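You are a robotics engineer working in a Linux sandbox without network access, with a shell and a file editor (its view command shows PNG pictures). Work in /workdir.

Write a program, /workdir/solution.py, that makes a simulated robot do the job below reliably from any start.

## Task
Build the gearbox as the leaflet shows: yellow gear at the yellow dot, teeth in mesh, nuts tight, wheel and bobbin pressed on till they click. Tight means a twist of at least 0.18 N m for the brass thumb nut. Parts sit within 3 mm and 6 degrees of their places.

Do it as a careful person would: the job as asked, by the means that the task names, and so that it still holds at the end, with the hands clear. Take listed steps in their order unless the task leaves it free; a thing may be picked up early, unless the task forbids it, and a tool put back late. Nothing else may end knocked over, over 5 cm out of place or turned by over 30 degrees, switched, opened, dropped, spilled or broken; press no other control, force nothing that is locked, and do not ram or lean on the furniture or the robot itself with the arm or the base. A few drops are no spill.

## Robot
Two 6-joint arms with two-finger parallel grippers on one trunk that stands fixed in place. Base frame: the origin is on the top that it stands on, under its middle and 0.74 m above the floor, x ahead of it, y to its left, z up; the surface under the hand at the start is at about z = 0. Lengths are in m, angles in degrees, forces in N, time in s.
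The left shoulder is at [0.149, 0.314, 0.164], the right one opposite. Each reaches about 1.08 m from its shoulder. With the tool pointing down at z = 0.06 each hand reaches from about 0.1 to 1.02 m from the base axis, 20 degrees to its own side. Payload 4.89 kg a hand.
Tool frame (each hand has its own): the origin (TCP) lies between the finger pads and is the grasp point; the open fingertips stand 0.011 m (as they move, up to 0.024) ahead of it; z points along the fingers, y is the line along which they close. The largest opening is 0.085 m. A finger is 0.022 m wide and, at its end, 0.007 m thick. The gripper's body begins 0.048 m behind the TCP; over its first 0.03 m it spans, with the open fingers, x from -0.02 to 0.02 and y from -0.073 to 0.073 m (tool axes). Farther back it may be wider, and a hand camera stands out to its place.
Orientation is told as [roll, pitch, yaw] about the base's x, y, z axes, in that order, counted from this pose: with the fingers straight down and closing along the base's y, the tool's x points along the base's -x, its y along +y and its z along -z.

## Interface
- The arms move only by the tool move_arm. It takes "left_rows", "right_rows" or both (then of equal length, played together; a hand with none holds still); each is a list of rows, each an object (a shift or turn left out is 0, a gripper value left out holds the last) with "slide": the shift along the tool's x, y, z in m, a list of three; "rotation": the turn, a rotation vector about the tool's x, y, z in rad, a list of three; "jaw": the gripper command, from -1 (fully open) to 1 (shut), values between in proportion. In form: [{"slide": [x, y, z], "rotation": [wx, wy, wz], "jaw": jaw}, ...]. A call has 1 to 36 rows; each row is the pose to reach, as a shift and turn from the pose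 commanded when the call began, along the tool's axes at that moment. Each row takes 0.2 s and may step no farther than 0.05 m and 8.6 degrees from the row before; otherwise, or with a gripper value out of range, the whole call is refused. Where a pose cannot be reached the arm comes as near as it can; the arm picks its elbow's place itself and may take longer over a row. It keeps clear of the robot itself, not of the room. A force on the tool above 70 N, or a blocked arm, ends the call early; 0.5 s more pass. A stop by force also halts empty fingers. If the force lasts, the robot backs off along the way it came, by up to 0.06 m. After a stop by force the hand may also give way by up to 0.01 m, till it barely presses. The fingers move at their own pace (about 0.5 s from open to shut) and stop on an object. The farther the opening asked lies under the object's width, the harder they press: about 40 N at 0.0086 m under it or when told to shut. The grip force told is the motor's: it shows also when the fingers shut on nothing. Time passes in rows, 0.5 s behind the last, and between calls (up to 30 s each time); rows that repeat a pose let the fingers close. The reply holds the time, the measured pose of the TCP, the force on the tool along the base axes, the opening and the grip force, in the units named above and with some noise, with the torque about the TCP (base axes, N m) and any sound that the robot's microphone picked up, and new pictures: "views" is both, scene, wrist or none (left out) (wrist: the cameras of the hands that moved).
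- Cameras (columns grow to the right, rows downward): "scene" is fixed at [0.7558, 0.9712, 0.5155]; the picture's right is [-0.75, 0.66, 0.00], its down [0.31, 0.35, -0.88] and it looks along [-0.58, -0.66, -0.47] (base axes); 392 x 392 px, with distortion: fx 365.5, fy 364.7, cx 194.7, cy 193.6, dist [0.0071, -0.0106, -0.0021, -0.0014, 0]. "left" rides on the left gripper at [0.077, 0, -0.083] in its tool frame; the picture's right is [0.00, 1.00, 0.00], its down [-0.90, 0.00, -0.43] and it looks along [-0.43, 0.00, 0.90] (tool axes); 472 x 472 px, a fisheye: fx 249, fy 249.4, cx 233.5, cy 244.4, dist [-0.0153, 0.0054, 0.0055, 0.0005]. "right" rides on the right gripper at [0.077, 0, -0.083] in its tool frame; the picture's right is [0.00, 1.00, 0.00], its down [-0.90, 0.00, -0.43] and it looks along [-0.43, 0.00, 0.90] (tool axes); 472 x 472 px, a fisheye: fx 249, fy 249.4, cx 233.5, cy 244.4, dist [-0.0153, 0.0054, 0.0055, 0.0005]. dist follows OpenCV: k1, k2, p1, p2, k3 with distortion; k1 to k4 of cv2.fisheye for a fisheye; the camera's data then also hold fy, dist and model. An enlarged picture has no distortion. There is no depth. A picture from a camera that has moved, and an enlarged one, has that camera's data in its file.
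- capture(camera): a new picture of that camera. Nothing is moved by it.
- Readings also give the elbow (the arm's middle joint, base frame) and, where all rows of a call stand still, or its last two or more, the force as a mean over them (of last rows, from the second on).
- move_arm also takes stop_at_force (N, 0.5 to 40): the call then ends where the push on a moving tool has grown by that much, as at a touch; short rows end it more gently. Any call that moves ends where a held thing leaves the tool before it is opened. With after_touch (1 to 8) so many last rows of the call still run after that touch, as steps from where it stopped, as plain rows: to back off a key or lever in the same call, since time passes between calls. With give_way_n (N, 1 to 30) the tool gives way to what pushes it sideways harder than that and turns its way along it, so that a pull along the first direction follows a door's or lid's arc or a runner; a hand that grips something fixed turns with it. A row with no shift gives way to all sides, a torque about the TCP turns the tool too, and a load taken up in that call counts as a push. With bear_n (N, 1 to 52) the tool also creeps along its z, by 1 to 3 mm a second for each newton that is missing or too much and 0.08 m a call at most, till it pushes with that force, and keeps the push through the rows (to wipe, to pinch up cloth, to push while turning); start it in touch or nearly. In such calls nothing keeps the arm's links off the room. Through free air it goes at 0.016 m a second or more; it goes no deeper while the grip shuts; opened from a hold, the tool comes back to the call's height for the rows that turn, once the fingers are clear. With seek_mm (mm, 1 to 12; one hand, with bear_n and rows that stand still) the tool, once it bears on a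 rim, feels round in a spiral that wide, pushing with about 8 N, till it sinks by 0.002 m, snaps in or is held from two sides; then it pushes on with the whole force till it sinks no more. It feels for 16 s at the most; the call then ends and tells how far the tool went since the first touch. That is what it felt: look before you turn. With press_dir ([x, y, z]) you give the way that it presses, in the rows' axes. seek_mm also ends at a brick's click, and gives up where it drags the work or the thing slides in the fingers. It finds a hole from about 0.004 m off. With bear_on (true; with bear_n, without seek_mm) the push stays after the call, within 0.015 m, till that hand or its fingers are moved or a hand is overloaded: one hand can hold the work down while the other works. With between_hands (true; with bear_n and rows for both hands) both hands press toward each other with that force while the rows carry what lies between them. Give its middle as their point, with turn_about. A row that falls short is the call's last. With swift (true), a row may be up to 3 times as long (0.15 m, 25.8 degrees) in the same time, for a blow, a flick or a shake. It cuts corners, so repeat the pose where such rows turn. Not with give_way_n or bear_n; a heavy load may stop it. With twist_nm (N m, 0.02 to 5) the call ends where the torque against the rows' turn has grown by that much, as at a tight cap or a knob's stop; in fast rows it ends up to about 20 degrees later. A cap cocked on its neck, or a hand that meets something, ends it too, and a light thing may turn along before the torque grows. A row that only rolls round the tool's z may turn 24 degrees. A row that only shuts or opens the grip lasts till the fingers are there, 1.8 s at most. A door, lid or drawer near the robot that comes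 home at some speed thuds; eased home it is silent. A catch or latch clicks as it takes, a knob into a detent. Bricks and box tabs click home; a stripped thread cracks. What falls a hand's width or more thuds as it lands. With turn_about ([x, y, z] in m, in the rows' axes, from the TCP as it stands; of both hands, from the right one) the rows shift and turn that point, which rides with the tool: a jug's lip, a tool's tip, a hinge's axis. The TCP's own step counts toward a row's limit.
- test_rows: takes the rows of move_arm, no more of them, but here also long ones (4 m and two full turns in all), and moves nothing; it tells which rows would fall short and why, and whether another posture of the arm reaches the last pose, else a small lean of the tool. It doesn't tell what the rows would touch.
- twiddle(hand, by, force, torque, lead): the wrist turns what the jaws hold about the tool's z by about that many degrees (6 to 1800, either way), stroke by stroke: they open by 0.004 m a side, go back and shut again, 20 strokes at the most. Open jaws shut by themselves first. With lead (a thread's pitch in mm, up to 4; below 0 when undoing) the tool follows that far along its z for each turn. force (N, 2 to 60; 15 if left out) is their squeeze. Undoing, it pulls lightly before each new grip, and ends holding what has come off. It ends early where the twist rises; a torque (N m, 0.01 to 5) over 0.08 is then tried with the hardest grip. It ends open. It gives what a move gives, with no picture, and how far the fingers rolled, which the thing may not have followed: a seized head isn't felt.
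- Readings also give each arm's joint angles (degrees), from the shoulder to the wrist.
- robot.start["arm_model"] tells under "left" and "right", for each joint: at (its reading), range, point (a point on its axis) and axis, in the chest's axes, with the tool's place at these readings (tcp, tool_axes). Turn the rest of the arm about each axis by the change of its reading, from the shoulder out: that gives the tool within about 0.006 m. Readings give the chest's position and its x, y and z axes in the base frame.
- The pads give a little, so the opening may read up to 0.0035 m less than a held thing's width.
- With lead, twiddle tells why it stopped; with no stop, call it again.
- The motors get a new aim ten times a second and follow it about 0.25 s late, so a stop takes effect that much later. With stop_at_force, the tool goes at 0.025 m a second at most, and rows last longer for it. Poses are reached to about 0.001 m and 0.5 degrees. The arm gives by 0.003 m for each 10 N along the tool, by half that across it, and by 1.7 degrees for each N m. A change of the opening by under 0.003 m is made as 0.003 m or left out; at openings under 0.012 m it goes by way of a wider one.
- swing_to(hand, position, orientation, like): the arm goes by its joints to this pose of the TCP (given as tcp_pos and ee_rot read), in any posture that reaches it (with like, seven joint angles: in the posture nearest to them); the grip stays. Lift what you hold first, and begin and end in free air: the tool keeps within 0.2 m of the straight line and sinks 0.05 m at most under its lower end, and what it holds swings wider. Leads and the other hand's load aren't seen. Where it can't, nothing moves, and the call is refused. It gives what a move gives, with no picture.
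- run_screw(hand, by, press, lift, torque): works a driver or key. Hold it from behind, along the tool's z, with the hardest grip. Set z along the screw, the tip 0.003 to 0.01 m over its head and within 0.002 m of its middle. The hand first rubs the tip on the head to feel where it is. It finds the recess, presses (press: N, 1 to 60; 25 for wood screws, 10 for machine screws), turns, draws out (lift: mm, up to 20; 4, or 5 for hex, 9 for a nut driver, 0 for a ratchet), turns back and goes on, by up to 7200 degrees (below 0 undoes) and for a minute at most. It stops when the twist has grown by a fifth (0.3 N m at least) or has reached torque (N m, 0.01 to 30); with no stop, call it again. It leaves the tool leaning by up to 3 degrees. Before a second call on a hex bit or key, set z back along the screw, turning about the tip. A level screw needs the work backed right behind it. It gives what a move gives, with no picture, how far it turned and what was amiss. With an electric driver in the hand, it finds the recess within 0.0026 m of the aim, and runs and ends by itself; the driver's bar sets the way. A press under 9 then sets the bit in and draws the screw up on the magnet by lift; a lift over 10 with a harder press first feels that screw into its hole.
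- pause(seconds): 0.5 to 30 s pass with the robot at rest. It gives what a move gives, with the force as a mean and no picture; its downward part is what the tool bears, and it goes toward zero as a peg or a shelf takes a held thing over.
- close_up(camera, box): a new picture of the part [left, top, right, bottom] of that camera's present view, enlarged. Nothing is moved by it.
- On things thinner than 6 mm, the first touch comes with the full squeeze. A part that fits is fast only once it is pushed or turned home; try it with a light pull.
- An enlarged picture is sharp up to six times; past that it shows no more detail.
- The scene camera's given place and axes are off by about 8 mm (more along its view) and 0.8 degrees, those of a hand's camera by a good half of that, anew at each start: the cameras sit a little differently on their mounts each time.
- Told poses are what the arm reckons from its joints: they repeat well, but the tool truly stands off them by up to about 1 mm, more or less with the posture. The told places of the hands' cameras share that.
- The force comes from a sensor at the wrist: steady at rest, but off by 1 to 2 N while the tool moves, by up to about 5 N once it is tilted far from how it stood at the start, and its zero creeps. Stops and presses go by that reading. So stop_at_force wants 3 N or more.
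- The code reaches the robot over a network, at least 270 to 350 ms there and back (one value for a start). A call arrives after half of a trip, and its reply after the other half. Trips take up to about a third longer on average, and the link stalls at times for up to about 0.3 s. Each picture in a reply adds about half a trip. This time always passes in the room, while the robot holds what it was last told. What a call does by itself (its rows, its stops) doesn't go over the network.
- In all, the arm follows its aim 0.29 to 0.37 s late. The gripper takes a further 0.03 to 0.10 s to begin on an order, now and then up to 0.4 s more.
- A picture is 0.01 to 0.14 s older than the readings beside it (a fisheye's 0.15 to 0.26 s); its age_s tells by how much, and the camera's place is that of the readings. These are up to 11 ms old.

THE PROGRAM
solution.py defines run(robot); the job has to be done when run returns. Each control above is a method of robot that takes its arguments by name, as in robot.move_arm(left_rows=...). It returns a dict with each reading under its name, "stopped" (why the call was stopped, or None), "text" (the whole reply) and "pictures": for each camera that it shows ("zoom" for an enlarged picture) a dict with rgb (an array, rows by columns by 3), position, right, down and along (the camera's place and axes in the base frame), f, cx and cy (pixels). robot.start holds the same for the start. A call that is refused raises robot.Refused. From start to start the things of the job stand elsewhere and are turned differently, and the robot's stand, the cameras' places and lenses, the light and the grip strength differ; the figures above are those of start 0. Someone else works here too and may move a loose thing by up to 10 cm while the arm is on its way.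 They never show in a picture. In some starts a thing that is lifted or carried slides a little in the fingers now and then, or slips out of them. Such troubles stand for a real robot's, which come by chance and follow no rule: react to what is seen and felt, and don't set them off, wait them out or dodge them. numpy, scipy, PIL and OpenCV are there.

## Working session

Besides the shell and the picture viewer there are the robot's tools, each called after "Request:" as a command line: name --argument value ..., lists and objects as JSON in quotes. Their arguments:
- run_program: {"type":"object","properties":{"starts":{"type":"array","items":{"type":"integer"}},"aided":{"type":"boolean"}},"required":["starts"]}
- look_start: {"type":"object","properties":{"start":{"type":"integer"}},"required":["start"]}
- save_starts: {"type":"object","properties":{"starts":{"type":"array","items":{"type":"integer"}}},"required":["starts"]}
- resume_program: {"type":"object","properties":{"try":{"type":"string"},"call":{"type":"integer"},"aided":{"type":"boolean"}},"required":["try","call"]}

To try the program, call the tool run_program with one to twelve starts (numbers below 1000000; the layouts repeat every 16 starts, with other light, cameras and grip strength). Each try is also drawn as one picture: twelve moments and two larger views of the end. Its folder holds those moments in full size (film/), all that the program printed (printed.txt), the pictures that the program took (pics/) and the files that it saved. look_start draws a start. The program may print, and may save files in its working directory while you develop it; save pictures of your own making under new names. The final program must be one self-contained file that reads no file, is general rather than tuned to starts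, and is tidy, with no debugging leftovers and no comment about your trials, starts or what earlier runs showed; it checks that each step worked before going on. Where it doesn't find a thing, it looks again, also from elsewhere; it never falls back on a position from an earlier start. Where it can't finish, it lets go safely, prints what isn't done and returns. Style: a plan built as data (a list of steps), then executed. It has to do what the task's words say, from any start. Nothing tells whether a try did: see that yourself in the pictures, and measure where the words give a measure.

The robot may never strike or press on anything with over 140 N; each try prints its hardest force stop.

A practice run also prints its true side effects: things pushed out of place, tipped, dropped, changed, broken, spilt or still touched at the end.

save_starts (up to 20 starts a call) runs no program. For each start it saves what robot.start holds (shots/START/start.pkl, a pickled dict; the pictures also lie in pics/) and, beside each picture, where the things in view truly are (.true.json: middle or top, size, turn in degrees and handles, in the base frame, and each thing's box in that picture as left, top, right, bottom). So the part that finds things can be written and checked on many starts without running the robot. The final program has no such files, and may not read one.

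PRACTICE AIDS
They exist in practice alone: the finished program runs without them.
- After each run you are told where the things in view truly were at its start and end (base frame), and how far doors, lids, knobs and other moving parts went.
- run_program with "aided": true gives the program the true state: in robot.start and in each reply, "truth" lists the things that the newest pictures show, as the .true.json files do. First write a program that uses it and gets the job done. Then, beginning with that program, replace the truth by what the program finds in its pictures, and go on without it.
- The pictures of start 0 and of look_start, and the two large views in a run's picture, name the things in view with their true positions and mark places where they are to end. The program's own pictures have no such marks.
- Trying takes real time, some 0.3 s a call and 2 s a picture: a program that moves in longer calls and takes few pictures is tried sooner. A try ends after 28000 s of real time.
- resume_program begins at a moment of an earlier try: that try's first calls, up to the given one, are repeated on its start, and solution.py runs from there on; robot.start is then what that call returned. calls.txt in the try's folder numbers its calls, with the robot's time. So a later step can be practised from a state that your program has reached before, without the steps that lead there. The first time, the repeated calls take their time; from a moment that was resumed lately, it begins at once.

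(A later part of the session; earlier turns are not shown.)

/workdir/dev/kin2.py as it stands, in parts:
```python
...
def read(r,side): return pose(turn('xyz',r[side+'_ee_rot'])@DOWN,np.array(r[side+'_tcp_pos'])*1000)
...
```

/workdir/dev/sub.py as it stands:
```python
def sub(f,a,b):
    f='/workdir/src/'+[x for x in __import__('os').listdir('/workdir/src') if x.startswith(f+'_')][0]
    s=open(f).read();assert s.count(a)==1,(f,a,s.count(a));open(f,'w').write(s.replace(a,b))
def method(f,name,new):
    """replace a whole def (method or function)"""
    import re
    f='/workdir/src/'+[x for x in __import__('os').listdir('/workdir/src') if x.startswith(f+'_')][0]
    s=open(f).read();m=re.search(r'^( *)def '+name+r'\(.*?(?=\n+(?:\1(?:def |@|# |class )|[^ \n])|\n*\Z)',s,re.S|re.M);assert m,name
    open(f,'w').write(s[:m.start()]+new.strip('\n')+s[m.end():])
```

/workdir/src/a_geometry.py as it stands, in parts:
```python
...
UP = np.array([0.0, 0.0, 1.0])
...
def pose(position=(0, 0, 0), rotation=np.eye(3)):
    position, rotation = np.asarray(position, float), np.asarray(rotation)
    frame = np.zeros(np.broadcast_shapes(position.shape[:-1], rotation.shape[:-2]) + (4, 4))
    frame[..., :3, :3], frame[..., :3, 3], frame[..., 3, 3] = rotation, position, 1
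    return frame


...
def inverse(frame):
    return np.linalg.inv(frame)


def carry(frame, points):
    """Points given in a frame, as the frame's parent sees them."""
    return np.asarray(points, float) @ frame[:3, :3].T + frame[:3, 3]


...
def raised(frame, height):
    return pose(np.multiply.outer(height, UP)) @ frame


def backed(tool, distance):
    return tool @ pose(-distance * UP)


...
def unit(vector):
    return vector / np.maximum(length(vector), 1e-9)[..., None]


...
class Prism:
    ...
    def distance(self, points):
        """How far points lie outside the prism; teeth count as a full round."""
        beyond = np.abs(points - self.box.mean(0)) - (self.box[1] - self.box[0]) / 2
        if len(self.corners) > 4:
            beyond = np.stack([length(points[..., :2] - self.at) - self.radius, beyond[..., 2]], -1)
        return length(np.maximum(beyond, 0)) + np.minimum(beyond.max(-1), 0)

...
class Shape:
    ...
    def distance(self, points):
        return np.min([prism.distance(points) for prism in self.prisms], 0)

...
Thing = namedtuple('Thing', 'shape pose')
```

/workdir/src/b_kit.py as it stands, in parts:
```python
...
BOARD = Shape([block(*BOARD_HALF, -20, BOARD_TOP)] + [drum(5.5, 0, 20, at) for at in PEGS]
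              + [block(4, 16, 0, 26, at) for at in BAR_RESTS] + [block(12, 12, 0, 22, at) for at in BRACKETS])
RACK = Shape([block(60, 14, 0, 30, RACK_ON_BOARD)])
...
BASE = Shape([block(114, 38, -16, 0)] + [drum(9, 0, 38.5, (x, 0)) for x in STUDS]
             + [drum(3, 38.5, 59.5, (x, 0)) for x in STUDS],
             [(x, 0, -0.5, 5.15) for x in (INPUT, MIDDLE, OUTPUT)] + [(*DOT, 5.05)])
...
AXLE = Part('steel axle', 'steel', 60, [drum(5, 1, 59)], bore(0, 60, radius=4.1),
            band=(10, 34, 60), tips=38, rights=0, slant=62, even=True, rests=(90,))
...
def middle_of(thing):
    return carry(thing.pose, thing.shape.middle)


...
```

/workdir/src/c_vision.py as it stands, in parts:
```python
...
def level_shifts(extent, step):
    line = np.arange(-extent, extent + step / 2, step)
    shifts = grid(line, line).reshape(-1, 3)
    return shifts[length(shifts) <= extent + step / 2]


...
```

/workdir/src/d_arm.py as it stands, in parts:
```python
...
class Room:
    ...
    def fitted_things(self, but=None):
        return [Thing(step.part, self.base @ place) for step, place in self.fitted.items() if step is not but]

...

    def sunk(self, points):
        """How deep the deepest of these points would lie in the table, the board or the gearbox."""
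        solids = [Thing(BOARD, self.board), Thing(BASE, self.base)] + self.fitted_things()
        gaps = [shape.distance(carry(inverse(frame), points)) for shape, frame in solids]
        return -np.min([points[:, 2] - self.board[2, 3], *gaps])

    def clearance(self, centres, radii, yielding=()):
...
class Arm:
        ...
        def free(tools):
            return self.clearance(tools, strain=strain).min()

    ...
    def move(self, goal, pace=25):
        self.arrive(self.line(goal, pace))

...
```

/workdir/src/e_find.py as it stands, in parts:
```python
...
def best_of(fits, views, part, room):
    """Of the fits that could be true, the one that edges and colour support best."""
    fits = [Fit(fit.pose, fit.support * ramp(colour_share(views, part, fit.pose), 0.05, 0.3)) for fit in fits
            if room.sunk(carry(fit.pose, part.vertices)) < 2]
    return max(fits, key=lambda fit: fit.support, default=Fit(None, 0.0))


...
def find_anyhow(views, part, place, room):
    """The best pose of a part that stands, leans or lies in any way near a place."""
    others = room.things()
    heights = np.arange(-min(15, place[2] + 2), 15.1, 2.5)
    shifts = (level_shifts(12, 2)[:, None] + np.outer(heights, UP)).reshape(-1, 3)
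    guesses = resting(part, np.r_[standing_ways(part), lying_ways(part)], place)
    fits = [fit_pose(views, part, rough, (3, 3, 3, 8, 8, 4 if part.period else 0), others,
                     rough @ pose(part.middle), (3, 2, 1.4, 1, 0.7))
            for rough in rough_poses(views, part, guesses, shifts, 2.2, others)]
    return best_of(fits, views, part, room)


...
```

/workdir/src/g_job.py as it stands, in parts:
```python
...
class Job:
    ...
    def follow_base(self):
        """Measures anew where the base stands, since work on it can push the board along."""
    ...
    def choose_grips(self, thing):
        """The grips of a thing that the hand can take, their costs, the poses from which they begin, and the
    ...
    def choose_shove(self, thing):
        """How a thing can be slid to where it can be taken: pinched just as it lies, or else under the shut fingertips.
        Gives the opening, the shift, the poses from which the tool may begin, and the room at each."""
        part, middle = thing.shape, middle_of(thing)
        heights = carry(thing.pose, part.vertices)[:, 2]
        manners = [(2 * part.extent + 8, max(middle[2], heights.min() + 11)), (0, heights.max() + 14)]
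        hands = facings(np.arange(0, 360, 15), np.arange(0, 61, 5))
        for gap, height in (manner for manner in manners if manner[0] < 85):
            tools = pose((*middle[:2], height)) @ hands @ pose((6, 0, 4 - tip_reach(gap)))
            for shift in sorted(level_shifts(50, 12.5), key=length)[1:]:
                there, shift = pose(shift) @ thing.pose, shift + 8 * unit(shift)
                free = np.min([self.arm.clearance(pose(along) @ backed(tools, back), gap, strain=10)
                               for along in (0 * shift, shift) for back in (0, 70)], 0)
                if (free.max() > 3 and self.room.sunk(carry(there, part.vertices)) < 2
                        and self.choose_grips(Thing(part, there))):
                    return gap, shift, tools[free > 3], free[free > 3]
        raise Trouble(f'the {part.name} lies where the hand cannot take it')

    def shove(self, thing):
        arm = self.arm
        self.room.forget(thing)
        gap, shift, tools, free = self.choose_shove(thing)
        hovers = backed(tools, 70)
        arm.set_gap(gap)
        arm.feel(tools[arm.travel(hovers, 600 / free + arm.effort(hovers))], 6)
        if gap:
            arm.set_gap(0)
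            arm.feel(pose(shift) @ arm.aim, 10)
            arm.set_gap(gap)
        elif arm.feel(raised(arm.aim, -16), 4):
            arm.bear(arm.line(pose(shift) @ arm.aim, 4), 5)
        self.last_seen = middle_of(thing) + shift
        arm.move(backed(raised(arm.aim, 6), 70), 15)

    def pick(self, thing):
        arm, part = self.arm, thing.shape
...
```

```bash
cd /workdir && sed -n 270,520p src/g_job.py; cat dev/debug.py; cat dev/x0.py; cat dev/x9.py
```

```text
    def place_of(self, step, height, spin=0):
        return self.room.base @ pose((step.x, 0, height)) @ spun(spin)

    def on_gearbox(self, frame):
        return inverse(self.room.base) @ frame

    def approaches(self, step):
        """The spins with which the held part can be fitted, the tool's poses above its place, and their costs.
        Gears go on with a tooth toward +x, so that they mesh."""
        arm, part = self.arm, step.part
        across = heading(inverse(arm.load.pose)[:3, 1])
        spins = np.arange(0, 360, part.period) if part.period else np.arange(0, 360, 15) - across
        tools = self.place_of(step, step.mouth + self.HOVER, spins) @ inverse(arm.load.pose)
        seated = raised(tools, step.rest - step.mouth - self.HOVER)
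        costs = arm.effort(tools) + 400 * np.abs(self.on_gearbox(tools)[:, 0, 1])
        free = np.minimum(arm.clearance(seated, opening_for(part), laden=False), arm.clearance(tools))
        return spins, tools, np.where((free > 0.5) & (180 - tilt_of(arm.load.pose) < part.slant + 3), costs, np.inf)

    def bring(self, step):
        """Fetches the part, grips it anew till it can be fitted, and lines it up over its place."""
        arm, part = self.arm, step.part
        for _ in range(6):
            if not arm.load:
                self.search([part])
                if not self.stock(part):
                    raise Trouble(f'no {part.name} is to be seen')
                self.pick(min(self.stock(part), key=lambda thing: length(middle_of(thing) - arm.tool[:3, 3])))
            spins, tools, costs = self.approaches(step)
            if costs.min() < np.inf:
                choice = arm.travel(tools, costs)
                self.last_seen = middle_of(arm.held)
                if self.measure_load() and self.approaches(step)[2].min() < np.inf:
                    goal = self.place_of(step, step.mouth + 3, spins[choice]) @ inverse(arm.load.pose)
                    arm.move(goal, 8)
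                    return
            self.set_down()
        raise Trouble(f'no good grip on the {part.name} was found')

    def sight(self, step, views):
        """The best fit of the step's part anywhere on the axis of its place."""
        part, others = step.part, self.room.things(step)
        heights = np.outer(np.arange(-3, step.mouth + 4 - step.seat), UP)
        spins = np.eye(4)[None] if part is BAR else spins_of(part, 1.5)
        rough = search_poses(views, part, self.place_of(step, step.seat) @ spins, heights, 1.5, others)[0].pose
        fit = fit_pose(views, part, rough, (0.4, 0.4, 2, 0.3, 0.3, 2 if part.period else 0), others)
        return Fit(fit.pose, fit.support * ramp(colour_share(views, part, fit.pose), 0.05, 0.3))

    def lower(self, step):
        """Lets the held part slide down to its rest, and eases it on where it catches; tells whether it caught."""
        arm, part, worked = self.arm, step.part, False
        low, high = step.seat - 4.5, step.rest + min(4.5, 0.4 * (step.mouth - step.rest))
        for attempt in range(5):
            if not arm.feel(raised(arm.aim, step.rest - 8 - self.on_gearbox(arm.held.pose)[2, 3]), 8):
                raise Trouble(f'the {part.name} came to no rest')
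            height = self.on_gearbox(arm.held.pose)[2, 3]
            if not low < height < high:
                fit = self.sight(step, [arm.close_view(middle_of(arm.held), part.extent + 20)])
                height = self.on_gearbox(fit.pose)[2, 3] if fit.support > 0.5 else height
            if low < height < high:
                return attempt > 0
            if part in (RED, YELLOW) and step.rest < height < step.rest + 15:
                axis = pose(arm.held.pose[:3, 3])
                arm.move(raised(arm.aim, 2))
                arm.move(axis @ spun(0.3 * part.period) @ inverse(axis) @ arm.aim)
            elif worked or height < step.rest or not arm.work_in():
                break
            else:
                worked = True
        raise Trouble(f'the {part.name} does not go on')

    def release(self, step):
        arm = self.arm
        arm.load = None
        arm.set_gap(opening_for(step.part))
        arm.rise(self.CLEAR)

    def review(self, step):
        """Looks at the step's place, notes what is there, and gives the part's height; None if it is not there."""
        arm, part = self.arm, step.part
        middle = carry(self.place_of(step, step.rest), part.middle)
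        self.room.loose = [thing for thing in self.room.loose
                           if thing.shape is not part or length((middle_of(thing) - middle)[:2]) > 8]
        self.room.fitted[step] = pose((step.x, 0, step.rest))
        views = []
        for _ in range(3):
            if views or length((arm.tool[:3, 3] - middle)[:2]) > 20:
                arm.look_from(middle, max(190, 2 * part.extent), unlike=views)
            views.append(arm.close_view(middle, part.extent + 25))
            fit = self.sight(step, views[-2:])
            height = self.on_gearbox(fit.pose)[2, 3]
            if fit.support > 0.4 and step.seat - 3 < height < step.rest + 3:
                spin = heading(self.on_gearbox(fit.pose)[:3, 0])
                self.room.fitted[step] = self.on_gearbox(self.place_of(step, max(height, step.seat), spin))
                return height
        del self.room.fitted[step]
        if fit.support > 0.45:
            self.room.loose.append(Thing(part, fit.pose))
        return None

    def on_axis(self, step, height):
        """The tool, turned as it is now, pointing down at a height on the axis of the step's place."""
        return self.place_of(step, height) @ facings(heading(-self.on_gearbox(self.arm.tool)[:3, 0]))[0]

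    def straight_over(self, step, height, gap):
        """Brings the fingertips, pointing down, to a height on the axis of the step's place."""
        arm = self.arm
        arm.rise(self.CLEAR)
        arm.set_gap(gap)
        tools = self.place_of(step, height + tip_reach(gap)) @ facings(np.arange(0, 360, 15))
        arm.travel(tools, np.where(arm.clearance(tools) > 0.5, arm.effort(tools), np.inf))

    def tighten(self, step):
        """Runs the nut down its stud and makes sure that it stands the twist asked for."""
        arm = self.arm
        self.straight_over(step, step.rest + NUT.height + 10, opening_for(NUT))
        for _ in range(6):
            arm.move(self.on_axis(step, step.seat + 6 + tip_reach(NUT.width)), 8)
            reply = arm.call('twiddle', hand=arm.side, by=1260, force=15, torque=1.6 * TIGHT, lead=1.0)
            arm.aim = arm.tool
            if reply['stopped'] and self.stands_twist():
                break
        else:
            raise Trouble('the nut does not get tight')
        arm.rise(self.CLEAR)
        self.follow_base()
        height = self.review(step)
        if height is None or height > step.seat + 3:
            raise Trouble('the nut is not down on the bar')

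    def stands_twist(self):
        """Whether the nut between the fingers stays put under more than the twist asked for."""
        arm = self.arm
        arm.set_gap(0)
        start = arm.tool
        held = arm.fits(NUT) and arm.play(arm.aim @ spun(np.arange(0.5, 12, 0.5)), twist_nm=1.3 * TIGHT)['stopped']
        turned = apart(arm.tool, start)[1]
        arm.set_gap(opening_for(NUT))
        return bool(held) and turned < 8

    def press_home(self, step):
        """Presses on the part's top with the shut fingers, harder each time, till it clicks."""
        arm = self.arm
        if not arm.clicks:
            self.straight_over(step, step.rest + step.part.height + 10, 0)
            for force in (16, 28, 40):
                if not arm.clicks:
                    arm.feel(self.on_axis(step, step.seat + step.part.height + 6), force, 1.5)
            if not arm.clicks:
                arm.bear([arm.aim] * 10, 50)
            arm.rise(self.CLEAR)
            arm.set_gap(opening_for(step.part))
        if not arm.clicks:
            raise Trouble(f'the {step.part.name} did not click')
        if self.review(step) is None:
            raise Trouble(f'the {step.part.name} is not in its place')

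    # Carrying out the plan

    def recover(self, step, regrip):
        """Gets the hand clear after trouble, and finds out what has become of the base and the step's part."""
        arm = self.arm
        arm.aim = arm.tool
        places = np.array([self.last_seen, carry(arm.tool, tip_reach(arm.gap) * UP)])
        if not arm.load:
            arm.set_gap(max(arm.gap + 10, 40))
        arm.rise(self.CLEAR)
        if length((places - self.place_of(step, 0)[:3, 3])[:, :2]).min() < 30:
            self.follow_base()
            if not arm.load:
                self.review(step)
        if arm.load and regrip:
            self.set_down()
        for place in places:
            if not arm.load and self.missing(step.part) > 0:
                self.inspect(place, [step.part])

    def carry_out(self, step):
        self.arm.clicks, self.last_seen = 0, self.place_of(step, 0)[:3, 3]
        for attempt in range(self.TRIES):
            try:
                if attempt:
                    self.recover(step, regrip=attempt % 2 == 0)
                if step not in self.room.fitted:
                    if self.arm.clicks and step.finish == 'press_home':
                        raise Trouble(f'the {step.part.name} clicked but is not seen in its place')
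                    self.bring(step)
                    caught = self.lower(step)
                    self.release(step)
                    if caught:
                        self.follow_base()
                    if self.review(step) is None:
                        raise Trouble(f'the {step.part.name} is not in its place')
                if step.finish:
                    getattr(self, step.finish)(step)
                self.done.append(step)
                return
            except Trouble as trouble:
                print(f'{step.label}: {trouble}')
        raise Trouble(f'gave up after {self.TRIES} tries')

    def prepare(self):
        self.find_kit()
        for turned in (0, 30, -30):
            base = self.measure_base(turned)
            if base.support > 0.28:
                break
        else:
            raise Trouble('the base was not found')
        end_for_end = spun(180 * (apart(base.pose, self.room.base)[1] > 90))
        self.room.base = base.pose
        self.room.board = base.pose @ end_for_end @ pose(-np.array([*BASE_ON_BOARD, PLATE_TOP]))
        self.search(PARTS)

    def leave(self):
        """Lets go of whatever is held, without dropping it, and takes the hand away."""
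        arm = self.arm
        for action in (self.set_down, self.let_go):
            if arm.load:
                with contextlib.suppress(Trouble):
                    arm.rise(self.CLEAR)
                    action()
        with contextlib.suppress(Trouble):
            if not arm.load:
                arm.set_gap(arm.gap + 13)
            arm.rise(self.CLEAR)
            arm.park()

    def let_go(self):
        self.arm.feel(raised(self.arm.aim, -self.arm.aim[2, 3]), 5)
        self.arm.load = None


def run(robot):
    job = Job(robot)
    try:
        job.prepare()
        for step in PLAN:
            job.carry_out(step)
    except Trouble as trouble:
        print(f'Stopped: {trouble}')
    finally:
        job.leave()
    undone = [step.label for step in PLAN if step not in job.done]
    print('Not done: ' + ', '.join(undone) if undone else 'The gearbox is built.')

# ===== development only =====
import pickle, time, traceback, sys
np.set_printoptions(suppress=True, linewidth=200, precision=1)
LOG = []; CALLS = [0]; TAG = ['']; SUP = []; SNAPS = {}; JOB = []; STATE = None; SHOW = [False]
def note(*a): print(f'  [{CALLS[0]}]', *a)
def wrap_(owner, name):
    def deco(f):
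        old = getattr(owner, name); setattr(owner, name, lambda *a, **k: f(old, *a, **k))
    return deco
def six(T): return np.r_[T[:3, 3], Rotation.from_matrix(T[:3, :3]).as_rotvec(degrees=True)]
@wrap_(Arm, 'call')
def _(old, self, control, **a):
    CALLS[0] += 1; r = old(self, control, **a)
    for k, p in (r.get('pictures') or {}).items():
        LOG.append(dict(n=CALLS[0], pic=p, tool=self.tool, gap=self.gap, side=self.side, load=self.load and (self.load.shape.name, self.load.pose), tag=TAG[0],
                        loose=[(t.shape.name, t.pose) for t in self.room.loose], fitted={PLAN.index(s): p for s, p in self.room.fitted.items()}))
    if control == 'twiddle' or r.get('heard') or {'twist_nm', 'bear_n'} & set(a) or (r['stopped'] and 'stop_at_force' not in a) or a.get('stop_at_force', 0) > 12:
        note(control, {k: v for k, v in a.items() if 'rows' not in k and k not in ('hand', 'press_dir', 'lead', 'force')}, {k: r[k] for k in r if 'left' not in k and 'right' not in k and 'chest' not in k and 'head' not in k and k not in ('time', 'text', 'pictures', 'arm_model', 'truth')},
             'gap', round(self.gap, 1), 'tool', carry(inverse(self.room.base), self.tool[:3, 3]) if self.room.base is not None else '')
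    return r
def save(job):
    pickle.dump(dict(log=LOG, gains=job.arm.camera.gains, base=job.room.base, board=job.room.board, mount=job.arm.camera.mount, side=job.arm.side), open('log.pkl', 'wb'))
_rec = best_of
def best_of(*a):
    f = _rec(*a); SUP.append(round(float(f.support), 2)); return f
@wrap_(Job, 'inspect')
def _(old, self, place, parts):
    TAG[0] = ('inspect', place, [p.name for p in parts]); SUP.clear(); r = old(self, place, parts)
    note('inspect', np.round(place[:2]), parts[0].name, '->', *[f'{x.shape.name} {middle_of(x)} tilt {tilt_of(x.pose):.0f}' for x in r], SUP); return r
@wrap_(Job, 'overview')
def _(old, self, *a):
    TAG[0] = 'overview'; note('overview', a); return old(self, *a)
@wrap_(Job, 'measure_base')
def _(old, self, t):
    TAG[0] = 'base'; f = old(self, t); note('base', six(f.pose), 'mount', six(self.arm.camera.mount), round(f.support, 2)); return f
@wrap_(Job, 'pick')
def _(old, self, thing):
    TAG[0] = 'pick'; old(self, thing); L = self.arm.load.pose
    note(f'picked {thing.shape.name} slant {180 - tilt_of(L):.0f} tool {180 - tilt_of(self.arm.tool):.0f} middle {carry(L, thing.shape.middle)} gap {self.arm.gap:.1f}')
_fit = fit_pose
def fit_pose(*a, **k):
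    f = _fit(*a, **k); FITS.append(round(f.support, 2)); return f
FITS = []
@wrap_(Job, 'measure_load')
def _(old, self):
    TAG[0] = 'load'; b = self.arm.load.pose; FITS.clear(); r = old(self); L = self.arm.load.pose
    note(f'in hand: tool {180 - tilt_of(self.arm.tool):.0f} lean {tilt_of(self.arm.held.pose):.0f} shift {L[:3, 3] - b[:3, 3]} turn {six(L @ inverse(b))[3:]} {[FITS[0], max(FITS[1:-5]), max(FITS[-5:])]}'); return r
@wrap_(Job, 'sight')
def _(old, self, step, views):
    f = old(self, step, views); T = self.on_gearbox(f.pose)
    note(f'sight {T[:3, 3] - [step.x, 0, step.seat]} spin {heading(T[:3, 0]):.0f} support {f.support:.2f}'); return f
@wrap_(Job, 'review')
def _(old, self, step):
    TAG[0] = ('review', PLAN.index(step)); return old(self, step)
@wrap_(Job, 'lower')
def _(old, self, step):
    TAG[0] = ('lower', PLAN.index(step)); r = old(self, step); note(f'lowered {self.on_gearbox(self.arm.held.pose)[:3, 3] - [step.x, 0, step.rest]}'); return r
@wrap_(Job, 'follow_base')
def _(old, self):
    TAG[0] = 'follow'; b = self.room.base; FITS.clear(); old(self); note('base moved', six(inverse(b) @ self.room.base)[[0, 1, 5]], FITS)
@wrap_(Arm, 'weigh')
def _(old, self):
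    old(self)
    if abs(self.tare - self.upward_force) > 1.5: note('weight', round(self.tare - self.upward_force, 1))
@wrap_(Job, 'shove')
def _(old, self, thing):
    note('drag out', thing.shape.name, middle_of(thing)); old(self, thing); note('dragged to', self.last_seen, 'tool', round(180 - tilt_of(self.arm.tool)))
@wrap_(Job, 'set_down')
def _(old, self):
    note('set down'); old(self)
@wrap_(Job, 'carry_out')
def _(old, job, step):
    if step in job.done: return
    r = job.room; print(f'{step.label} (snap {CALLS[0]}, t {job.arm.reading["time"]:.0f})')
    SNAPS[CALLS[0]] = dict(side=job.arm.side, base=r.base.tolist(), board=r.board.tolist(), mount=job.arm.camera.mount.tolist(), gains=job.arm.camera.gains.tolist(),
        loose=[(t.shape.name, t.pose.tolist()) for t in r.loose], fitted={PLAN.index(s): p.tolist() for s, p in r.fitted.items()}, calls=CALLS[0])
    pickle.dump(SNAPS, open('snaps.pkl', 'wb')); old(job, step)
@wrap_(Job, '__init__')
def _(old, job, robot):
    JOB.append(job)
    if not STATE: return old(job, robot)
    class Stand:
        def __getattr__(s, k): return getattr(robot, k)
    t = Stand(); t.start = dict(robot.start); t.start['pictures'] = {side: robot.capture(camera=side)['pictures'][side] for side in ('left', 'right')}
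    old(job, t); s = STATE; P = {x.name: x for x in PARTS}; r = job.room
    job.arm = [a for a in job.arms if a.side == s['side']][0]; r.base = np.array(s['base']); r.board = np.array(s['board'])
    job.arm.camera.mount = np.array(s['mount']); job.arm.camera.gains = np.array(s['gains'], np.float32); CALLS[0] = s['calls'] + 2
    r.loose = [Thing(P[n], np.array(p)) for n, p in s['loose']]; r.fitted = {PLAN[i]: np.array(p) for i, p in s['fitted'].items()}
    job.done = list(r.fitted); job.prepare = lambda: None
_run = run
def run(robot):
    try: _run(robot)
    except Exception: traceback.print_exc(file=sys.stdout)
    save(JOB[0]); print('-' * 2600)

RNG = []; WANT = set()
class Enough(Exception): pass
@wrap_(Arm, 'travel')
def _(old, arm, goals, costs, gap=None):
    if arm.load and WANT:
        WANT.clear(); rng = RNG[0]; arm.move(raised(arm.aim, 30 + 25 * (arm.load.shape is AXLE)))
        m = pose(middle_of(arm.held))
        G = np.array([pose(rng.uniform(0, 50) * compass(rng.uniform(0, 360))) @ m @ nudge(np.r_[0, 0, 0, rng.uniform(30, 50) * compass(rng.uniform(0, 360))]) @ inverse(m) @ arm.aim for _ in range(30)])
        ok = [g for g in G if arm.clearance(arm.line(g, 10)).min() > 8]
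        if ok: arm.move(ok[0])
        note('DROP', arm.load.shape.name, middle_of(arm.held), round(tilt_of(arm.held.pose)))
        arm.set_gap(arm.load.shape.width + 12); arm.play(np.array([arm.aim] * 4)); arm.set_gap(0)
    return old(arm, goals, costs, gap)
@wrap_(Job, 'lower')
def _(old, job, step):
    note('LINED UP'); job.set_down(); raise Enough()
@wrap_(Arm, 'call')
def _(old, self, control, **a):
    r = old(self, control, **a)
    if LOG and LOG[-1]['n'] == CALLS[0]: LOG[-1]['truth'] = r.get('truth')
    return r
def _run(robot):
    job = Job(robot); Job.TRIES = 4; job.prepare()
    RNG.append(np.random.default_rng(int(job.arm.first_view.rgb.sum()) % 100000))
    for k in [0, *RNG[0].permutation([4, 5, 6, 11, 12])[:3]]:
        WANT.add(1)
        try: job.carry_out(PLAN[k])
        except Enough: pass
        except Trouble as t: print('FAILED', t); job.leave()
    job.leave()
```

```bash
cd /workdir && cat dev/lib.py dev/t22.py dev/t38.py dev/v.py dev/t17.py; cat show.sh brief.sh; ./show.sh 27_20 | cut -c1-200 | head -70
```

```text
import sys,time,pickle,json,glob
exec(''.join(open(f).read() for f in sorted(glob.glob('/workdir/src/*.py'))))
from montage import montage
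np.set_printoptions(suppress=True,linewidth=200,precision=2)
P={s.part.name:s.part for s in PLAN}
def six(T): return np.r_[T[:3, 3], Rotation.from_matrix(T[:3, :3]).as_rotvec(degrees=True)]
def folder(run):
    n,_,s=str(run).partition('_');return glob.glob(f'/workdir/runs/{int(n):03d}_start{s or "*"}')[0]
def load(run):
    d=pickle.load(open(folder(run)+'/log.pkl','rb'));cam=Camera(d['log'][0]['pic'],d['log'][0]['tool']);cam.mount=d['mount']
    if 'gains' in d: cam.gains=d['gains']
    for e in d['log']: e['view']=View(e['pic'],cam,e['tool'],e['gap'])
    d['cam']=cam;return d
def bgr(view): return np.ascontiguousarray(view.rgb[:,:,::-1].astype('u1'))
def draw(view,shape,T,others=(),im=None,col=(255,0,255)):
    im=bgr(view) if im is None else im
    P,uv,n=view.edges(shape,T,others)
    for (u,v),(a,b) in zip(uv,n): cv2.line(im,(int((u-b*1.2)*16),int((v+a*1.2)*16)),(int((u+b*1.2)*16),int((v-a*1.2)*16)),col,1,cv2.LINE_AA,4)
    return im
# re-identify logged inspections:  t22.py NAMEPART [runs]
exec(open('dev/t14.py').read().split("if __name__")[0])
def groups(d):
    g=[]
    for e in d['log']:
        if isinstance(e['tag'],tuple) and e['tag'][0]=='inspect':
            if g and g[-1][0]['tag'] is e['tag'] or g and np.allclose(g[-1][0]['tag'][1],e['tag'][1]) and e['n']-g[-1][-1]['n']<5:g[-1].append(e)
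            else:g.append([e])
    return g
RUNS='17_13 17_2 17_4 18_18 18_20 18_24 19_19 19_25 19_26 19_30 19_36 19_45'.split()
if __name__=='__main__':
  for run in sys.argv[2:] or RUNS:
    d=load(run);out=[];seen=[]
    for g in groups(d):
        t=g[0]['tag']
        if len(g)<2 or not any(sys.argv[1] in n for n in t[2]):continue
        room=room_of(d,g[0]['loose']);room.fitted={PLAN[i]:p for i,p in g[0]['fitted'].items()}
        if sum(length(p-t[1][:2])<30 for p in seen)>1:continue
        seen.append(t[1][:2]);place=np.array([*t[1][:2],room.ground(t[1])])
        th,s=identify([e['view'] for e in g[:2]],[P[n] for n in t[2]],place,room)
        out.append(f"{g[1]['n']}:"+(f"{th.shape.name.split()[-1]} z{middle_of(th)[2]:.1f} t{tilt_of(th.pose):.0f} {s:.2f}" if s>0.38 else f'-{s:.2f}'))
    print(run,' | '.join(out),flush=True)
exec(open('dev/t14.py').read().split("if __name__")[0])
def full_room(d,e):
    r=room_of(d,e['loose']);r.fitted={PLAN[i]:T for i,T in e['fitted'].items()};return r
if __name__=='__main__':
  rows=[];run,colour=sys.argv[1:3]
  d=load(run);print([o[0]['n'] for o in overviews(d)])
  for k in sys.argv[3:]:
    es=overviews(d)[int(k)]
    room=full_room(d,es[0])
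    o=Overview([e['view'] for e in es],room)
    bl=lambda i:cv2.GaussianBlur(i.astype('f4'),(0,0),3)
    W=sum(o.weights)+1e-3
    best=np.argmax(o.weights,0)
    avg=np.take_along_axis(np.array(o.maps),best[None,...,None],0)[0]*(W>0.01)[...,None]
    s=sum(bl(o.marks(r,colour)*w) for r,w in zip(o.maps,o.weights))/(sum(bl(w) for w in o.weights)+.2)
    print(run,[np.round(p[:2]) for p in o.places(colour,6)])
    im=np.hstack([np.clip(avg,0,255)[::-1,:,::-1].astype('u1')[30:260,60:460],cv2.cvtColor(np.clip(s*1000,0,255).astype('u1')[::-1],cv2.COLOR_GRAY2BGR)[30:260,60:460]])
    rows.append(cv2.resize(im,None,fx=1.6,fy=1.6))
  cv2.imwrite('pics/a.png',np.vstack(rows))
# v.py RUN CALL... : the logged pictures with what the program believed drawn in
exec(open('dev/lib.py').read())
d=load(sys.argv[1]);ims=[];lab=[]
for e in d['log']:
    if str(e['n']) in sys.argv[2:]:
        v=e['view'];T=[Thing(BASE,d['base'])]+[Thing(PLAN[i].part,d['base']@p) for i,p in e['fitted'].items()]+[Thing(P[n],p) for n,p in e['loose']]
        if e['load']:T.append(Thing(P[e['load'][0]],e['tool']@e['load'][1]))
        if isinstance(e['tag'],tuple) and e['tag'][0]=='review':
            s=PLAN[e['tag'][1]];T.append(Thing(s.part,d['base']@pose((s.x,0,s.seat))))
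        im=bgr(v)
        for t in T:
            if v.sees(carry(t.pose,t.shape.points)).any(): draw(v,t.shape,t.pose,[x for x in T if x is not t],im)
        ims.append(im);lab.append(e['n'])
montage(ims,'pics/a.png',min(len(ims),3),420,lab)
exec(open('dev/fake.py').read().split("if __name__")[0])
exec(open('dev/lib.py').read())
def setup(run,n,start):
    d=load(run);e=[e for e in d['log'] if e['n']<=n][-1]
    f=Fake(start);job=Job(f);arm=job.arm=[a for a in job.arms if a.side==d['side']][0];room=job.room;room.base=d['base'];room.board=d['board'];arm.camera.mount=d['mount']
    room.loose=[Thing(P[n],p) for n,p in e['loose']];room.fitted={PLAN[i]:p for i,p in e['fitted'].items()}
    T=e['tool'];f.r[arm.side+'_tcp_pos']=list(T[:3,3]/1000);f.r[arm.side+'_ee_rot']=list(Rotation.from_matrix(T[:3,:3]@FINGERS_DOWN).as_euler('xyz',degrees=True));arm.reading.update(f.r);arm.aim=arm.tool
    return job,d
def report(job,th):
    t=time.time();part=th.shape
    try:
        g,costs,h,gap=job.choose_grips(th);i=costs.argmin();L=inverse(g[i]);cs,fl=ways_down(part,L[None]);w=cs[0].argmin()
        print(part.name,'tilt',round(tilt_of(th.pose)),'gap',gap,np.isfinite(costs).sum(),round(costs[i]),'slant',round(180-tilt_of(g[i])),'tool',round(180-tilt_of(h[i])),carry(L,part.middle),'down',PITCHES[w],cs[0,w].round(),fl[0,w].round(1),'free',job.arm.clearance((th.pose@g[i])[None],gap).round(1),round(time.time()-t,1))
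    except Trouble as e:print(e)
if __name__=='__main__':
  for a in (('17_4',187,4),('17_13',127,13),('17_2',90,2)):
    job,d=setup(*a);print(a)
    for th in job.room.loose:report(job,th)
#!/bin/bash
# show.sh 17 | 17_4
for r in "$@"; do n=${r%%_*}; s='*'; [[ $r == *_* ]] && s=${r##*_}; for d in /workdir/runs/$(printf %03d $n)_start$s; do echo "== $d"; grep -v '^---' $d/printed.txt | sed 's/stopped in row \([0-9]*\) ([a-z]* hand)/row \1/; s/; the commanded pose[^"'"'"']*\('"'"'s line, as far along as the tool got\)\?//; s/the force on the tool changed by as much as was asked/force/; s/  */ /g' | cut -c1-300; done; done
#!/bin/bash
# only what is out of the ordinary
/workdir/show.sh "$@" | python3 -c "
import sys,re
step=''
for l in sys.stdin:
    l=l.rstrip()
    if '(snap' in l: step=l;continue
    odd=not l.startswith(' [') or 'set down' in l or 'bear_n' in l or 'left the' in l or 'weight' in l and abs(float(l.split()[-1]))>2.4 or 'overview' in l and '[15]' not in l
    if 'inspect' in l: odd=('-> [' in l) or not re.search(r'tilt [012] ',l) or step!=''
    if 'picked' in l: odd='slant 0 tool 0' not in l and 'slant 0 tool 1 ' not in l
    if 'sight' in l: odd=float(l.split()[-1])<0.52
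    if 'in hand' in l: odd=float(re.findall(r'0\.\d+',l)[-3])<0.47 or max(abs(float(x)) for x in l.split('shift [')[1].split(']')[0].split())>1.1 or 'lean 0 ' not in l and 'lean 1 ' not in l
    if 'base moved' in l: odd=max(abs(float(x)) for x in re.findall(r'-?\d+\.\d*',l.split('moved')[1].split(']')[0]))>0.7 or float(re.findall(r'0\.\d+',l)[-1])<0.45
    if 'move_arm' in l and 'stop_at' not in l and 'twist' not in l: odd=True
    if odd:
        if step: print(step);step=''
        print(l[:190])
"
== /workdir/runs/027_start20
 [15] base [ 269. -283.1 30. 0. 0. -45. ] mount [ 74.7 -0.9 -82.4 -19.8 -19.8 88.1] 0.59
 [15] overview (20, 90)
 [29] inspect [ 345. -208.] teal bridge bar -> teal bridge bar [ 343.3 -208.6 30.1] tilt 0 [0.75]
 [33] inspect [ 468. -455.] large red gear -> large red gear [ 468.2 -454.1 37.9] tilt 0 [0.67]
 [37] inspect [ 490. -324.] blue double gear -> blue double gear [ 488. -323.9 27.7] tilt 0 [0.66]
 [41] inspect [ 542. -398.] green bobbin -> green bobbin [ 541.4 -399.6 29.3] tilt 0 [0.82]
 [45] inspect [ 166. -139.] small yellow gear -> small yellow gear [ 166.6 -137.6 43.5] tilt 0 [0.67, 0.22]
 [49] inspect [ 35. -192.] brass thumb nut -> brass thumb nut [ 37.3 -188.1 13.1] tilt 90 [0.33, 0.7]
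 [53] inspect [ 355. -455.] brass thumb nut -> brass thumb nut [ 355.4 -454.7 22.1] tilt 0 [0.78]
 [57] inspect [149. -15.] steel axle -> steel axle [148.8 -14. 48.1] tilt 0 [0.68]
 [61] inspect [180. -46.] steel axle -> steel axle [180.8 -45.8 48. ] tilt 0 [0.76]
 [65] inspect [212. -78.] steel axle -> steel axle [212.7 -77.6 47.9] tilt 0 [0.73]
 [69] inspect [105. -77.] black hand wheel -> black hand wheel [106.4 -77.3 22.8] tilt 0 [0.81]
 [73] inspect [ 14. -168.] white spacer -> white spacer [ 17.7 -162.9 8.7] tilt 89 [0.29, 0.71]
 [79] inspect [ 296. -489.] white spacer -> white spacer [ 297.1 -486.3 5.6] tilt 0 [0.93]
axle at the yellow dot (snap 79, t 205)
 [85] picked steel axle slant 0 tool 0 middle [-0.3 0.4 31.9] gap 10.0
 [87] DROP steel axle [228.2 -91.3 127.2] 33
axle at the yellow dot: the steel axle slipped out of the fingers
 [95] inspect [213. -78.] steel axle -> [0.24, 0.33]
 [99] inspect [228. -87.] steel axle -> [0.15, 0.23]
 [99] overview (20, 90)
 [113] inspect [212. -78.] steel axle -> [0.2, 0.36]
 [117] inspect [ 38. -168.] steel axle -> [0.13, 0.22]
 [121] inspect [262. -61.] steel axle -> [0.14, 0.32]
 [121] overview (-120, 0)
 [139] inspect [212. -78.] steel axle -> steel axle [197.5 -72.7 26.3] tilt 90 [0.15, 0.45, 0.14, 0.31, 0.22, 0.33]
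 [139] drag out steel axle [197.5 -72.7 26.3]
 [146] dragged to [ 182.5 -117.8 26.3] tool 25
axle at the yellow dot: the steel axle lay where the hand could not take it
 [152] inspect [ 182. -118.] steel axle -> [0.0, 0.0]
 [158] inspect [191. -51.] steel axle -> steel axle [185.2 -41.6 48.3] tilt 0 [0.49, 0.45, 0.57, 0.43]
axle at the yellow dot: the steel axle is no longer where it was seen
 [166] inspect [181. -46.] steel axle -> steel axle [185.7 -41.5 47.7] tilt 0 [0.62]
 [172] picked steel axle slant 0 tool 0 middle [-0.5 1.1 32.3] gap 10.0
 [174] in hand: tool 0 lean 0 shift [-0.6 -0.5 0. ] turn [0.2 0.1 0. ] [0.38, 0.43, 0.41]
 [175] LINED UP
 [175] set down
 [177] in hand: tool 0 lean 0 shift [ 0.6 -0.1 0.2] turn [ 0.2 -0.1 0. ] [0.48, 0.52, 0.45]
 [184] inspect [ 293. -598.] steel axle -> [0.24, 0.34]
bobbin clicked onto the red gear (snap 184, t 466)
 [190] picked green bobbin slant 0 tool 0 middle [-0. -0. 9.4] gap 37.2
 [192] DROP green bobbin [ 527.3 -357.4 84.2] 37
bobbin clicked onto the red gear: the green bobbin slipped out of the fingers
 [201] inspect [ 541. -400.] green bobbin -> [0.03, 0.09]
 [205] inspect [ 521. -351.] green bobbin -> green bobbin [ 528.1 -360.9 29. ] tilt 0 [0.83]
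 [211] picked green bobbin slant 0 tool 0 middle [-0.1 -0.2 9.4] gap 36.8
 [213] in hand: tool 0 lean 0 shift [-0.2 0.5 -0.1] turn [ 0. -0.1 0. ] [0.59, 0.6, 0.6]
 [214] LINED UP
 [214] set down
 [216] in hand: tool 0 lean 0 shift [ 0.1 0.1 -0. ] turn [-0.1 0.1 0. ] [0.6, 0.6, 0.52]
 [223] inspect [ 295. -598.] green bobbin -> green bobbin [ 295. -589.5 20.1] tilt 21 [0.27, 0.75]
red gear in mesh on the far axle (snap 223, t 554)
 [229] picked large red gear slant 0 tool 0 middle [-0. 0.1 25.9] gap 18.0
 [231] DROP large red gear [ 494.1 -485.7 91.7] 36
red gear in mesh on the far axle: the large red gear slipped out of the fingers
 [240] inspect [ 468. -454.] large red gear -> [0.04, 0.12]
 [244] inspect [ 494. -485.] large red gear -> [0.1, 0.14]
 [244] overview (20, 90)
 [259] inspect [ 505. -511.] large red gear -> large red gear [ 508.7 -512.8 31.2] tilt 16 [0.22, 0.67]
 [263] inspect [212. -78.] steel axle -> [0.24, 0.33]
 [267] inspect [262. -64.] steel axle -> [0.12, 0.22]
 [273] picked large red gear slant 0 tool 16 middle [ 0. 0.6 25.4] gap 18.0
 [275] in hand: tool 0 lean 1 shift [ 0.2 -0.5 -0.2] turn [ 0.4 -0.3 0.1] [0.62, 0.63, 0.27]
 [276] LINED UP
 [276] set down
 [278] in hand: tool 0 lean 1 shift [-0. -0. -0.2] turn [ 0.1 -0.2 -0. ] [0.69, 0.7, 0.7]
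 [285] inspect [ 435. -625.] large red gear -> large red gear [ 434.6 -625.6 24. ] tilt 0 [0.67]
yellow gear in mesh at the yellow dot (snap 285, t 722)
```

```bash
cd /workdir && rm -f pics/a.png && python3 dev/v.py 27_20 119 121 184 && ./show.sh 27_26 27_13 | grep -i -E "axle|overview|==" | cut -c1-170; cat dev/t14.py | head -20
```

```text
== /workdir/runs/027_start26
 [15] overview (20, 90)
 [57] inspect [149. -14.] steel axle -> steel axle [149. -14.1 47.7] tilt 0 [0.73]
 [61] inspect [181. -46.] steel axle -> steel axle [180.9 -46.1 48.1] tilt 0 [0.69]
 [65] inspect [213. -78.] steel axle -> steel axle [212.8 -77.9 47.8] tilt 0 [0.67]
axle at the yellow dot (snap 77, t 193)
 [83] picked steel axle slant 0 tool 0 middle [ 0.2 -0.2 32.6] gap 9.9
 [85] DROP steel axle [218.7 -41.6 126.3] 35
axle at the yellow dot: the steel axle slipped out of the fingers
 [93] inspect [181. -46.] steel axle -> [0.2, 0.32]
 [97] inspect [224. -41.] steel axle -> [0.1, 0.24]
 [97] overview (20, 90)
 [111] inspect [181. -46.] steel axle -> [0.18, 0.32]
 [115] inspect [ 80. -118.] steel axle -> [0.12, 0.22]
 [119] inspect [ 207. -261.] steel axle -> [0.13, 0.3]
 [119] overview (-120, 0)
 [133] inspect [181. -46.] steel axle -> [0.12, 0.28]
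 [137] inspect [ 82. -116.] steel axle -> [0.1, 0.17]
 [141] inspect [ 18. -322.] steel axle -> [0.02, 0.07]
 [146] inspect [ 166. -350.] steel axle -> [0.05, 0.1]
 [150] inspect [ 20. -133.] steel axle -> [0.12, 0.18]
 [150] overview (-40, 180)
 [165] inspect [181. -46.] steel axle -> [0.2, 0.3]
 [169] inspect [ 80. -116.] steel axle -> [0.13, 0.22]
 [173] inspect [ -2. -73.] steel axle -> [0.11, 0.2]
 [177] inspect [242. -45.] steel axle -> [0.14, 0.25]
 [181] inspect [ 207. -260.] steel axle -> [0.08, 0.24]
 [185] inspect [ 141. -192.] steel axle -> [0.0, 0.0]
 [189] inspect [ 415. -347.] steel axle -> [0.01, 0.0]
 [193] inspect [ 264. -278.] steel axle -> [0.15, 0.18]
 [199] picked steel axle slant 0 tool 0 middle [-0.2 -0.1 32.5] gap 9.9
 [211] inspect [ 264. -570.] steel axle -> steel axle [ 264.6 -569.9 29.6] tilt 0 [0.71]
 [224] overview (20, 90)
 [238] inspect [181. -46.] steel axle -> [0.19, 0.28]
 [242] inspect [213. -78.] steel axle -> [0.22, 0.3]
 [246] inspect [ 79. -118.] steel axle -> [0.12, 0.22]
 [250] inspect [248. -45.] steel axle -> [0.16, 0.37]
 [275] overview (20, 90)
 [289] inspect [181. -46.] steel axle -> [0.19, 0.29]
 [293] inspect [213. -78.] steel axle -> [0.2, 0.32]
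 [297] inspect [ 83. -149.] steel axle -> [0.14, 0.18]
 [301] inspect [ 136. -187.] steel axle -> [0.0, 0.0]
 [345] overview (20, 90)
 [363] inspect [181. -46.] steel axle -> [0.2, 0.32]
 [367] inspect [213. -78.] steel axle -> [0.19, 0.3]
 [371] inspect [ 364. -580.] steel axle -> [0.17, 0.2]
 [376] inspect [ 34. -202.] steel axle -> [0.04, 0.13]
red gear in mesh on the far axle (snap 394, t 942)
red gear in mesh on the far axle: the large red gear slipped out of the fingers
== /workdir/runs/027_start13
 [15] overview (20, 90)
 [57] inspect [551. 417.] steel axle -> steel axle [551.4 417.7 47.7] tilt 0 [0.59, 0.65]
 [61] inspect [519. 386.] steel axle -> steel axle [519.2 386. 48. ] tilt 0 [0.65]
 [65] inspect [488. 354.] steel axle -> steel axle [487.6 353.9 48.3] tilt 0 [0.68]
axle at the yellow dot (snap 79, t 196)
 [85] picked steel axle slant 0 tool 0 middle [ 0.4 -0.1 32.3] gap 10.0
 [87] DROP steel axle [526.8 409.6 126.4] 33
axle at the yellow dot: the steel axle slipped out of the fingers
 [95] inspect [551. 418.] steel axle -> [0.22, 0.35]
 [99] inspect [525. 414.] steel axle -> [0.08, 0.31]
 [99] overview (20, 90)
 [114] inspect [551. 417.] steel axle -> [0.19, 0.35]
 [118] inspect [137. 16.] steel axle -> [0.11, 0.0]
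 [122] inspect [196. 68.] steel axle -> [0.08, 0.05]
 [122] overview (-120, 0)
 [136] inspect [551. 417.] steel axle -> [0.13, 0.3]
 [140] inspect [518. 432.] steel axle -> [0.13, 0.31]
 [144] inspect [516. 487.] steel axle -> [0.09, 0.28]
 [149] inspect [ 42. 140.] steel axle -> [0.06, 0.15]
 [153] inspect [452. 435.] steel axle -> [0.02, 0.01]
 [153] overview (-40, 180)
 [167] inspect [551. 417.] steel axle -> [0.24, 0.31]
 [173] inspect [517. 435.] steel axle -> steel axle [514.2 442.5 21. ] tilt 87 [0.3, 0.5, 0.14, 0.53]
axle at the yellow dot: the steel axle is no longer where it was seen
 [181] inspect [519. 386.] steel axle -> steel axle [519.7 385.9 47.7] tilt 0 [0.7]
 [187] picked steel axle slant 0 tool 0 middle [ 0.1 -0.1 32.3] gap 10.0
 [199] inspect [279. 584.] steel axle -> steel axle [279.9 583.3 30.2] tilt 0 [0.69]
red gear in mesh on the far axle (snap 199, t 456)
red gear in mesh on the far axle: the large red gear slipped out of the fingers
 [260] overview (20, 90)
 [330] overview (20, 90)
exec(open('dev/lib.py').read())
def room_of(d,loose=()):
    r=Room();r.board=d['board'];r.base=d['base']
    for y in (420,-420): r.fixed.append(Thing(COLUMN,pose((60,y,164))))
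    r.loose=[Thing(P[n],p) for n,p in loose];return r
def overviews(d):
    es=[e for e in d['log'] if e['tag']=='overview'];return [es[i:i+5] for i in range(0,len(es),5)]
if __name__=='__main__':
  rows=[]
  for run in ('17_13','17_2','17_4'):
    d=load(run);es=overviews(d)[0]
    last=[e for e in d['log'] if e['tag']!='overview' and not e['fitted']][-1]
    room=room_of(d);d['cam'].gains[:]=1
    o=Overview([e['view'] for e in es],room);print(d['cam'].gains)
    o.leave_out([Thing(P[n],p) for n,p in last['loose'] if 'spacer' not in n])
    bl=lambda i:cv2.GaussianBlur(i.astype('f4'),(0,0),3)
    W=sum(o.weights)+1e-3
    best=np.argmax(o.weights,0)
    avg=np.take_along_axis(np.array(o.maps),best[None,...,None],0)[0]*(W>0.01)[...,None]
    s=sum(bl(o.marks(r,'white')*w) for r,w in zip(o.maps,o.weights))/(sum(bl(w) for w in o.weights)+.2)
```

View /workdir/pics/a.png

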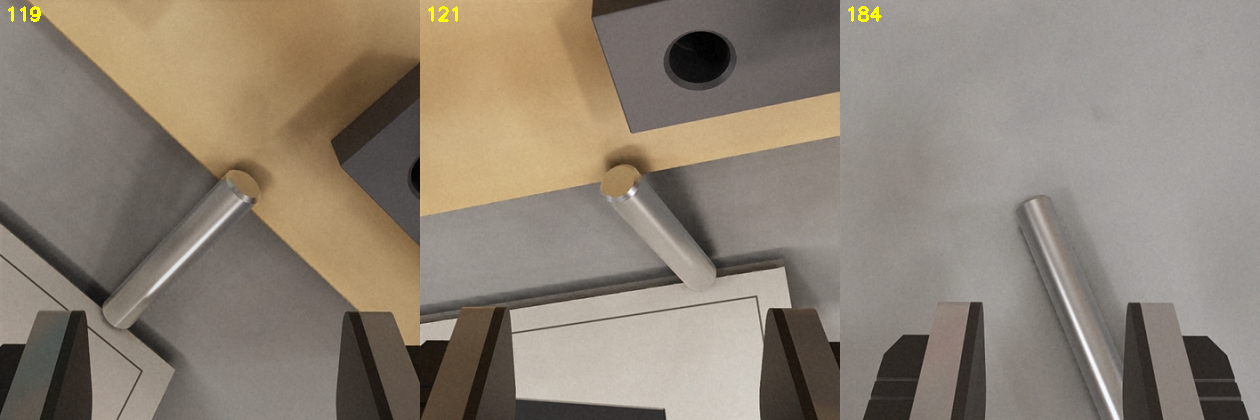

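```bash
cd /workdir && cp -r src dev/src_before_axle && python3 - <<'E'
exec(open('/workdir/dev/sub.py').read())
sub('e',"""    shifts = (level_shifts(12, 2)[:, None] + np.outer(heights, UP)).reshape(-1, 3)
""","""    shifts = (level_shifts(part.extent if part is AXLE else 12, 2)[:, None] + np.outer(heights, UP)).reshape(-1, 3)
""")
sub('e',"""            if room.sunk(carry(fit.pose, part.vertices)) < 2]""","""            if room.sunk(Thing(part, fit.pose)) < 2]""")
sub('d','''    def sunk(self, points):
        """How deep the deepest of these points would lie in the table, the board or the gearbox."""
        solids = [Thing(BOARD, self.board), Thing(BASE, self.base)] + self.fitted_things()
        gaps = [shape.distance(carry(inverse(frame), points)) for shape, frame in solids]
        return -np.min([points[:, 2] - self.board[2, 3], *gaps])
''','''    def sunk(self, thing):
        """How deep a thing would lie in the table, the board or the gearbox, or with its middle in the rack."""
        points = carry(thing.pose, thing.shape.vertices)
        solids = [Thing(BOARD, self.board), Thing(BASE, self.base)] + self.fitted_things()
        gaps = [shape.distance(carry(inverse(frame), points)) for shape, frame in solids]
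        in_rack = -RACK.distance(carry(inverse(self.board), middle_of(thing)))
        return max(-np.min([points[:, 2] - self.board[2, 3], *gaps]), in_rack)
''')
sub('g',"""                there, shift = pose(shift) @ thing.pose, shift + 8 * unit(shift)
""","""                there, shift = Thing(part, pose(shift) @ thing.pose), shift + 8 * unit(shift)
""")
sub('g',"""                if (free.max() > 3 and self.room.sunk(carry(there, part.vertices)) < 2
                        and self.choose_grips(Thing(part, there))):
""","""                if free.max() > 3 and self.room.sunk(there) < 2 and self.choose_grips(there):
""")
sub('g',"""        arm.move(backed(raised(arm.aim, 6), 70), 15)
""","""        arm.move(backed(raised(arm.aim, 6), 70), 15)
        self.follow_base()
""")
E
grep -n "sunk" src/*.py dev/*.py | cut -c1-140; time python3 dev/t22.py axle 27_20 27_26 27_13 27_8
```

```text
src/d_arm.py:51:    def sunk(self, thing):
src/e_find.py:99:            if room.sunk(Thing(part, fit.pose)) < 2]
src/g_job.py:160:                if free.max() > 3 and self.room.sunk(there) < 2 and self.choose_grips(there):
dev/t16.py:12:            out.append((round(f.support,2),round(cs(V,AXLE,f.pose),2),round(room.sunk(carry(f.pose,AXLE.vertices)))) if f.pose
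27_20 57:axle z48.1 t0 0.68 | 61:axle z48.0 t0 0.76 | 65:axle z47.9 t0 0.73 | 95:-0.32 | 117:-0.21 | 121:axle z16.2 t85 0.39 | 152:-0.00 | 156:axle z47.9 t0 0.49 | 184:-0.37 | 267:axle z4.6 t89 0.55 | 333:-0.30
27_26 57:axle z47.7 t0 0.73 | 61:axle z48.1 t0 0.69 | 65:axle z47.8 t0 0.67 | 93:-0.27 | 97:-0.26 | 115:-0.24 | 119:-0.20 | 137:-0.20 | 141:-0.02 | 146:-0.05 | 150:-0.17 | 173:-0.20 | 177:axle z4.2 t92 0.54 | 181:-0.21 | 185:-0.05 | 189:-0.02 | 193:-0.18 | 211:axle z29.6 t0 0.71 | 242:-0.32 | 297:-0.29 | 301:-0.00 | 371:-0.17 | 376:-0.33
27_13 57:axle z47.7 t0 0.59 | 61:axle z48.0 t0 0.65 | 65:axle z48.3 t0 0.68 | 95:-0.29 | 118:-0.11 | 122:-0.23 | 140:-0.13 | 144:-0.25 | 149:-0.12 | 153:-0.02 | 171:axle z19.5 t90 0.47 | 181:axle z47.7 t0 0.70 | 199:axle z30.2 t0 0.69
27_8 57:axle z47.9 t0 0.68 | 61:axle z48.1 t0 0.73 | 65:axle z47.8 t0 0.67 | 94:axle z28.7 t90 0.51 | 98:-0.26 | 116:axle z18.6 t96 0.76 | 129:-0.35 | 133:axle z18.4 t81 0.73 | 153:axle z29.9 t0 0.79
real	4m6.713s
user	4m3.491s
sys	0m2.980s
```

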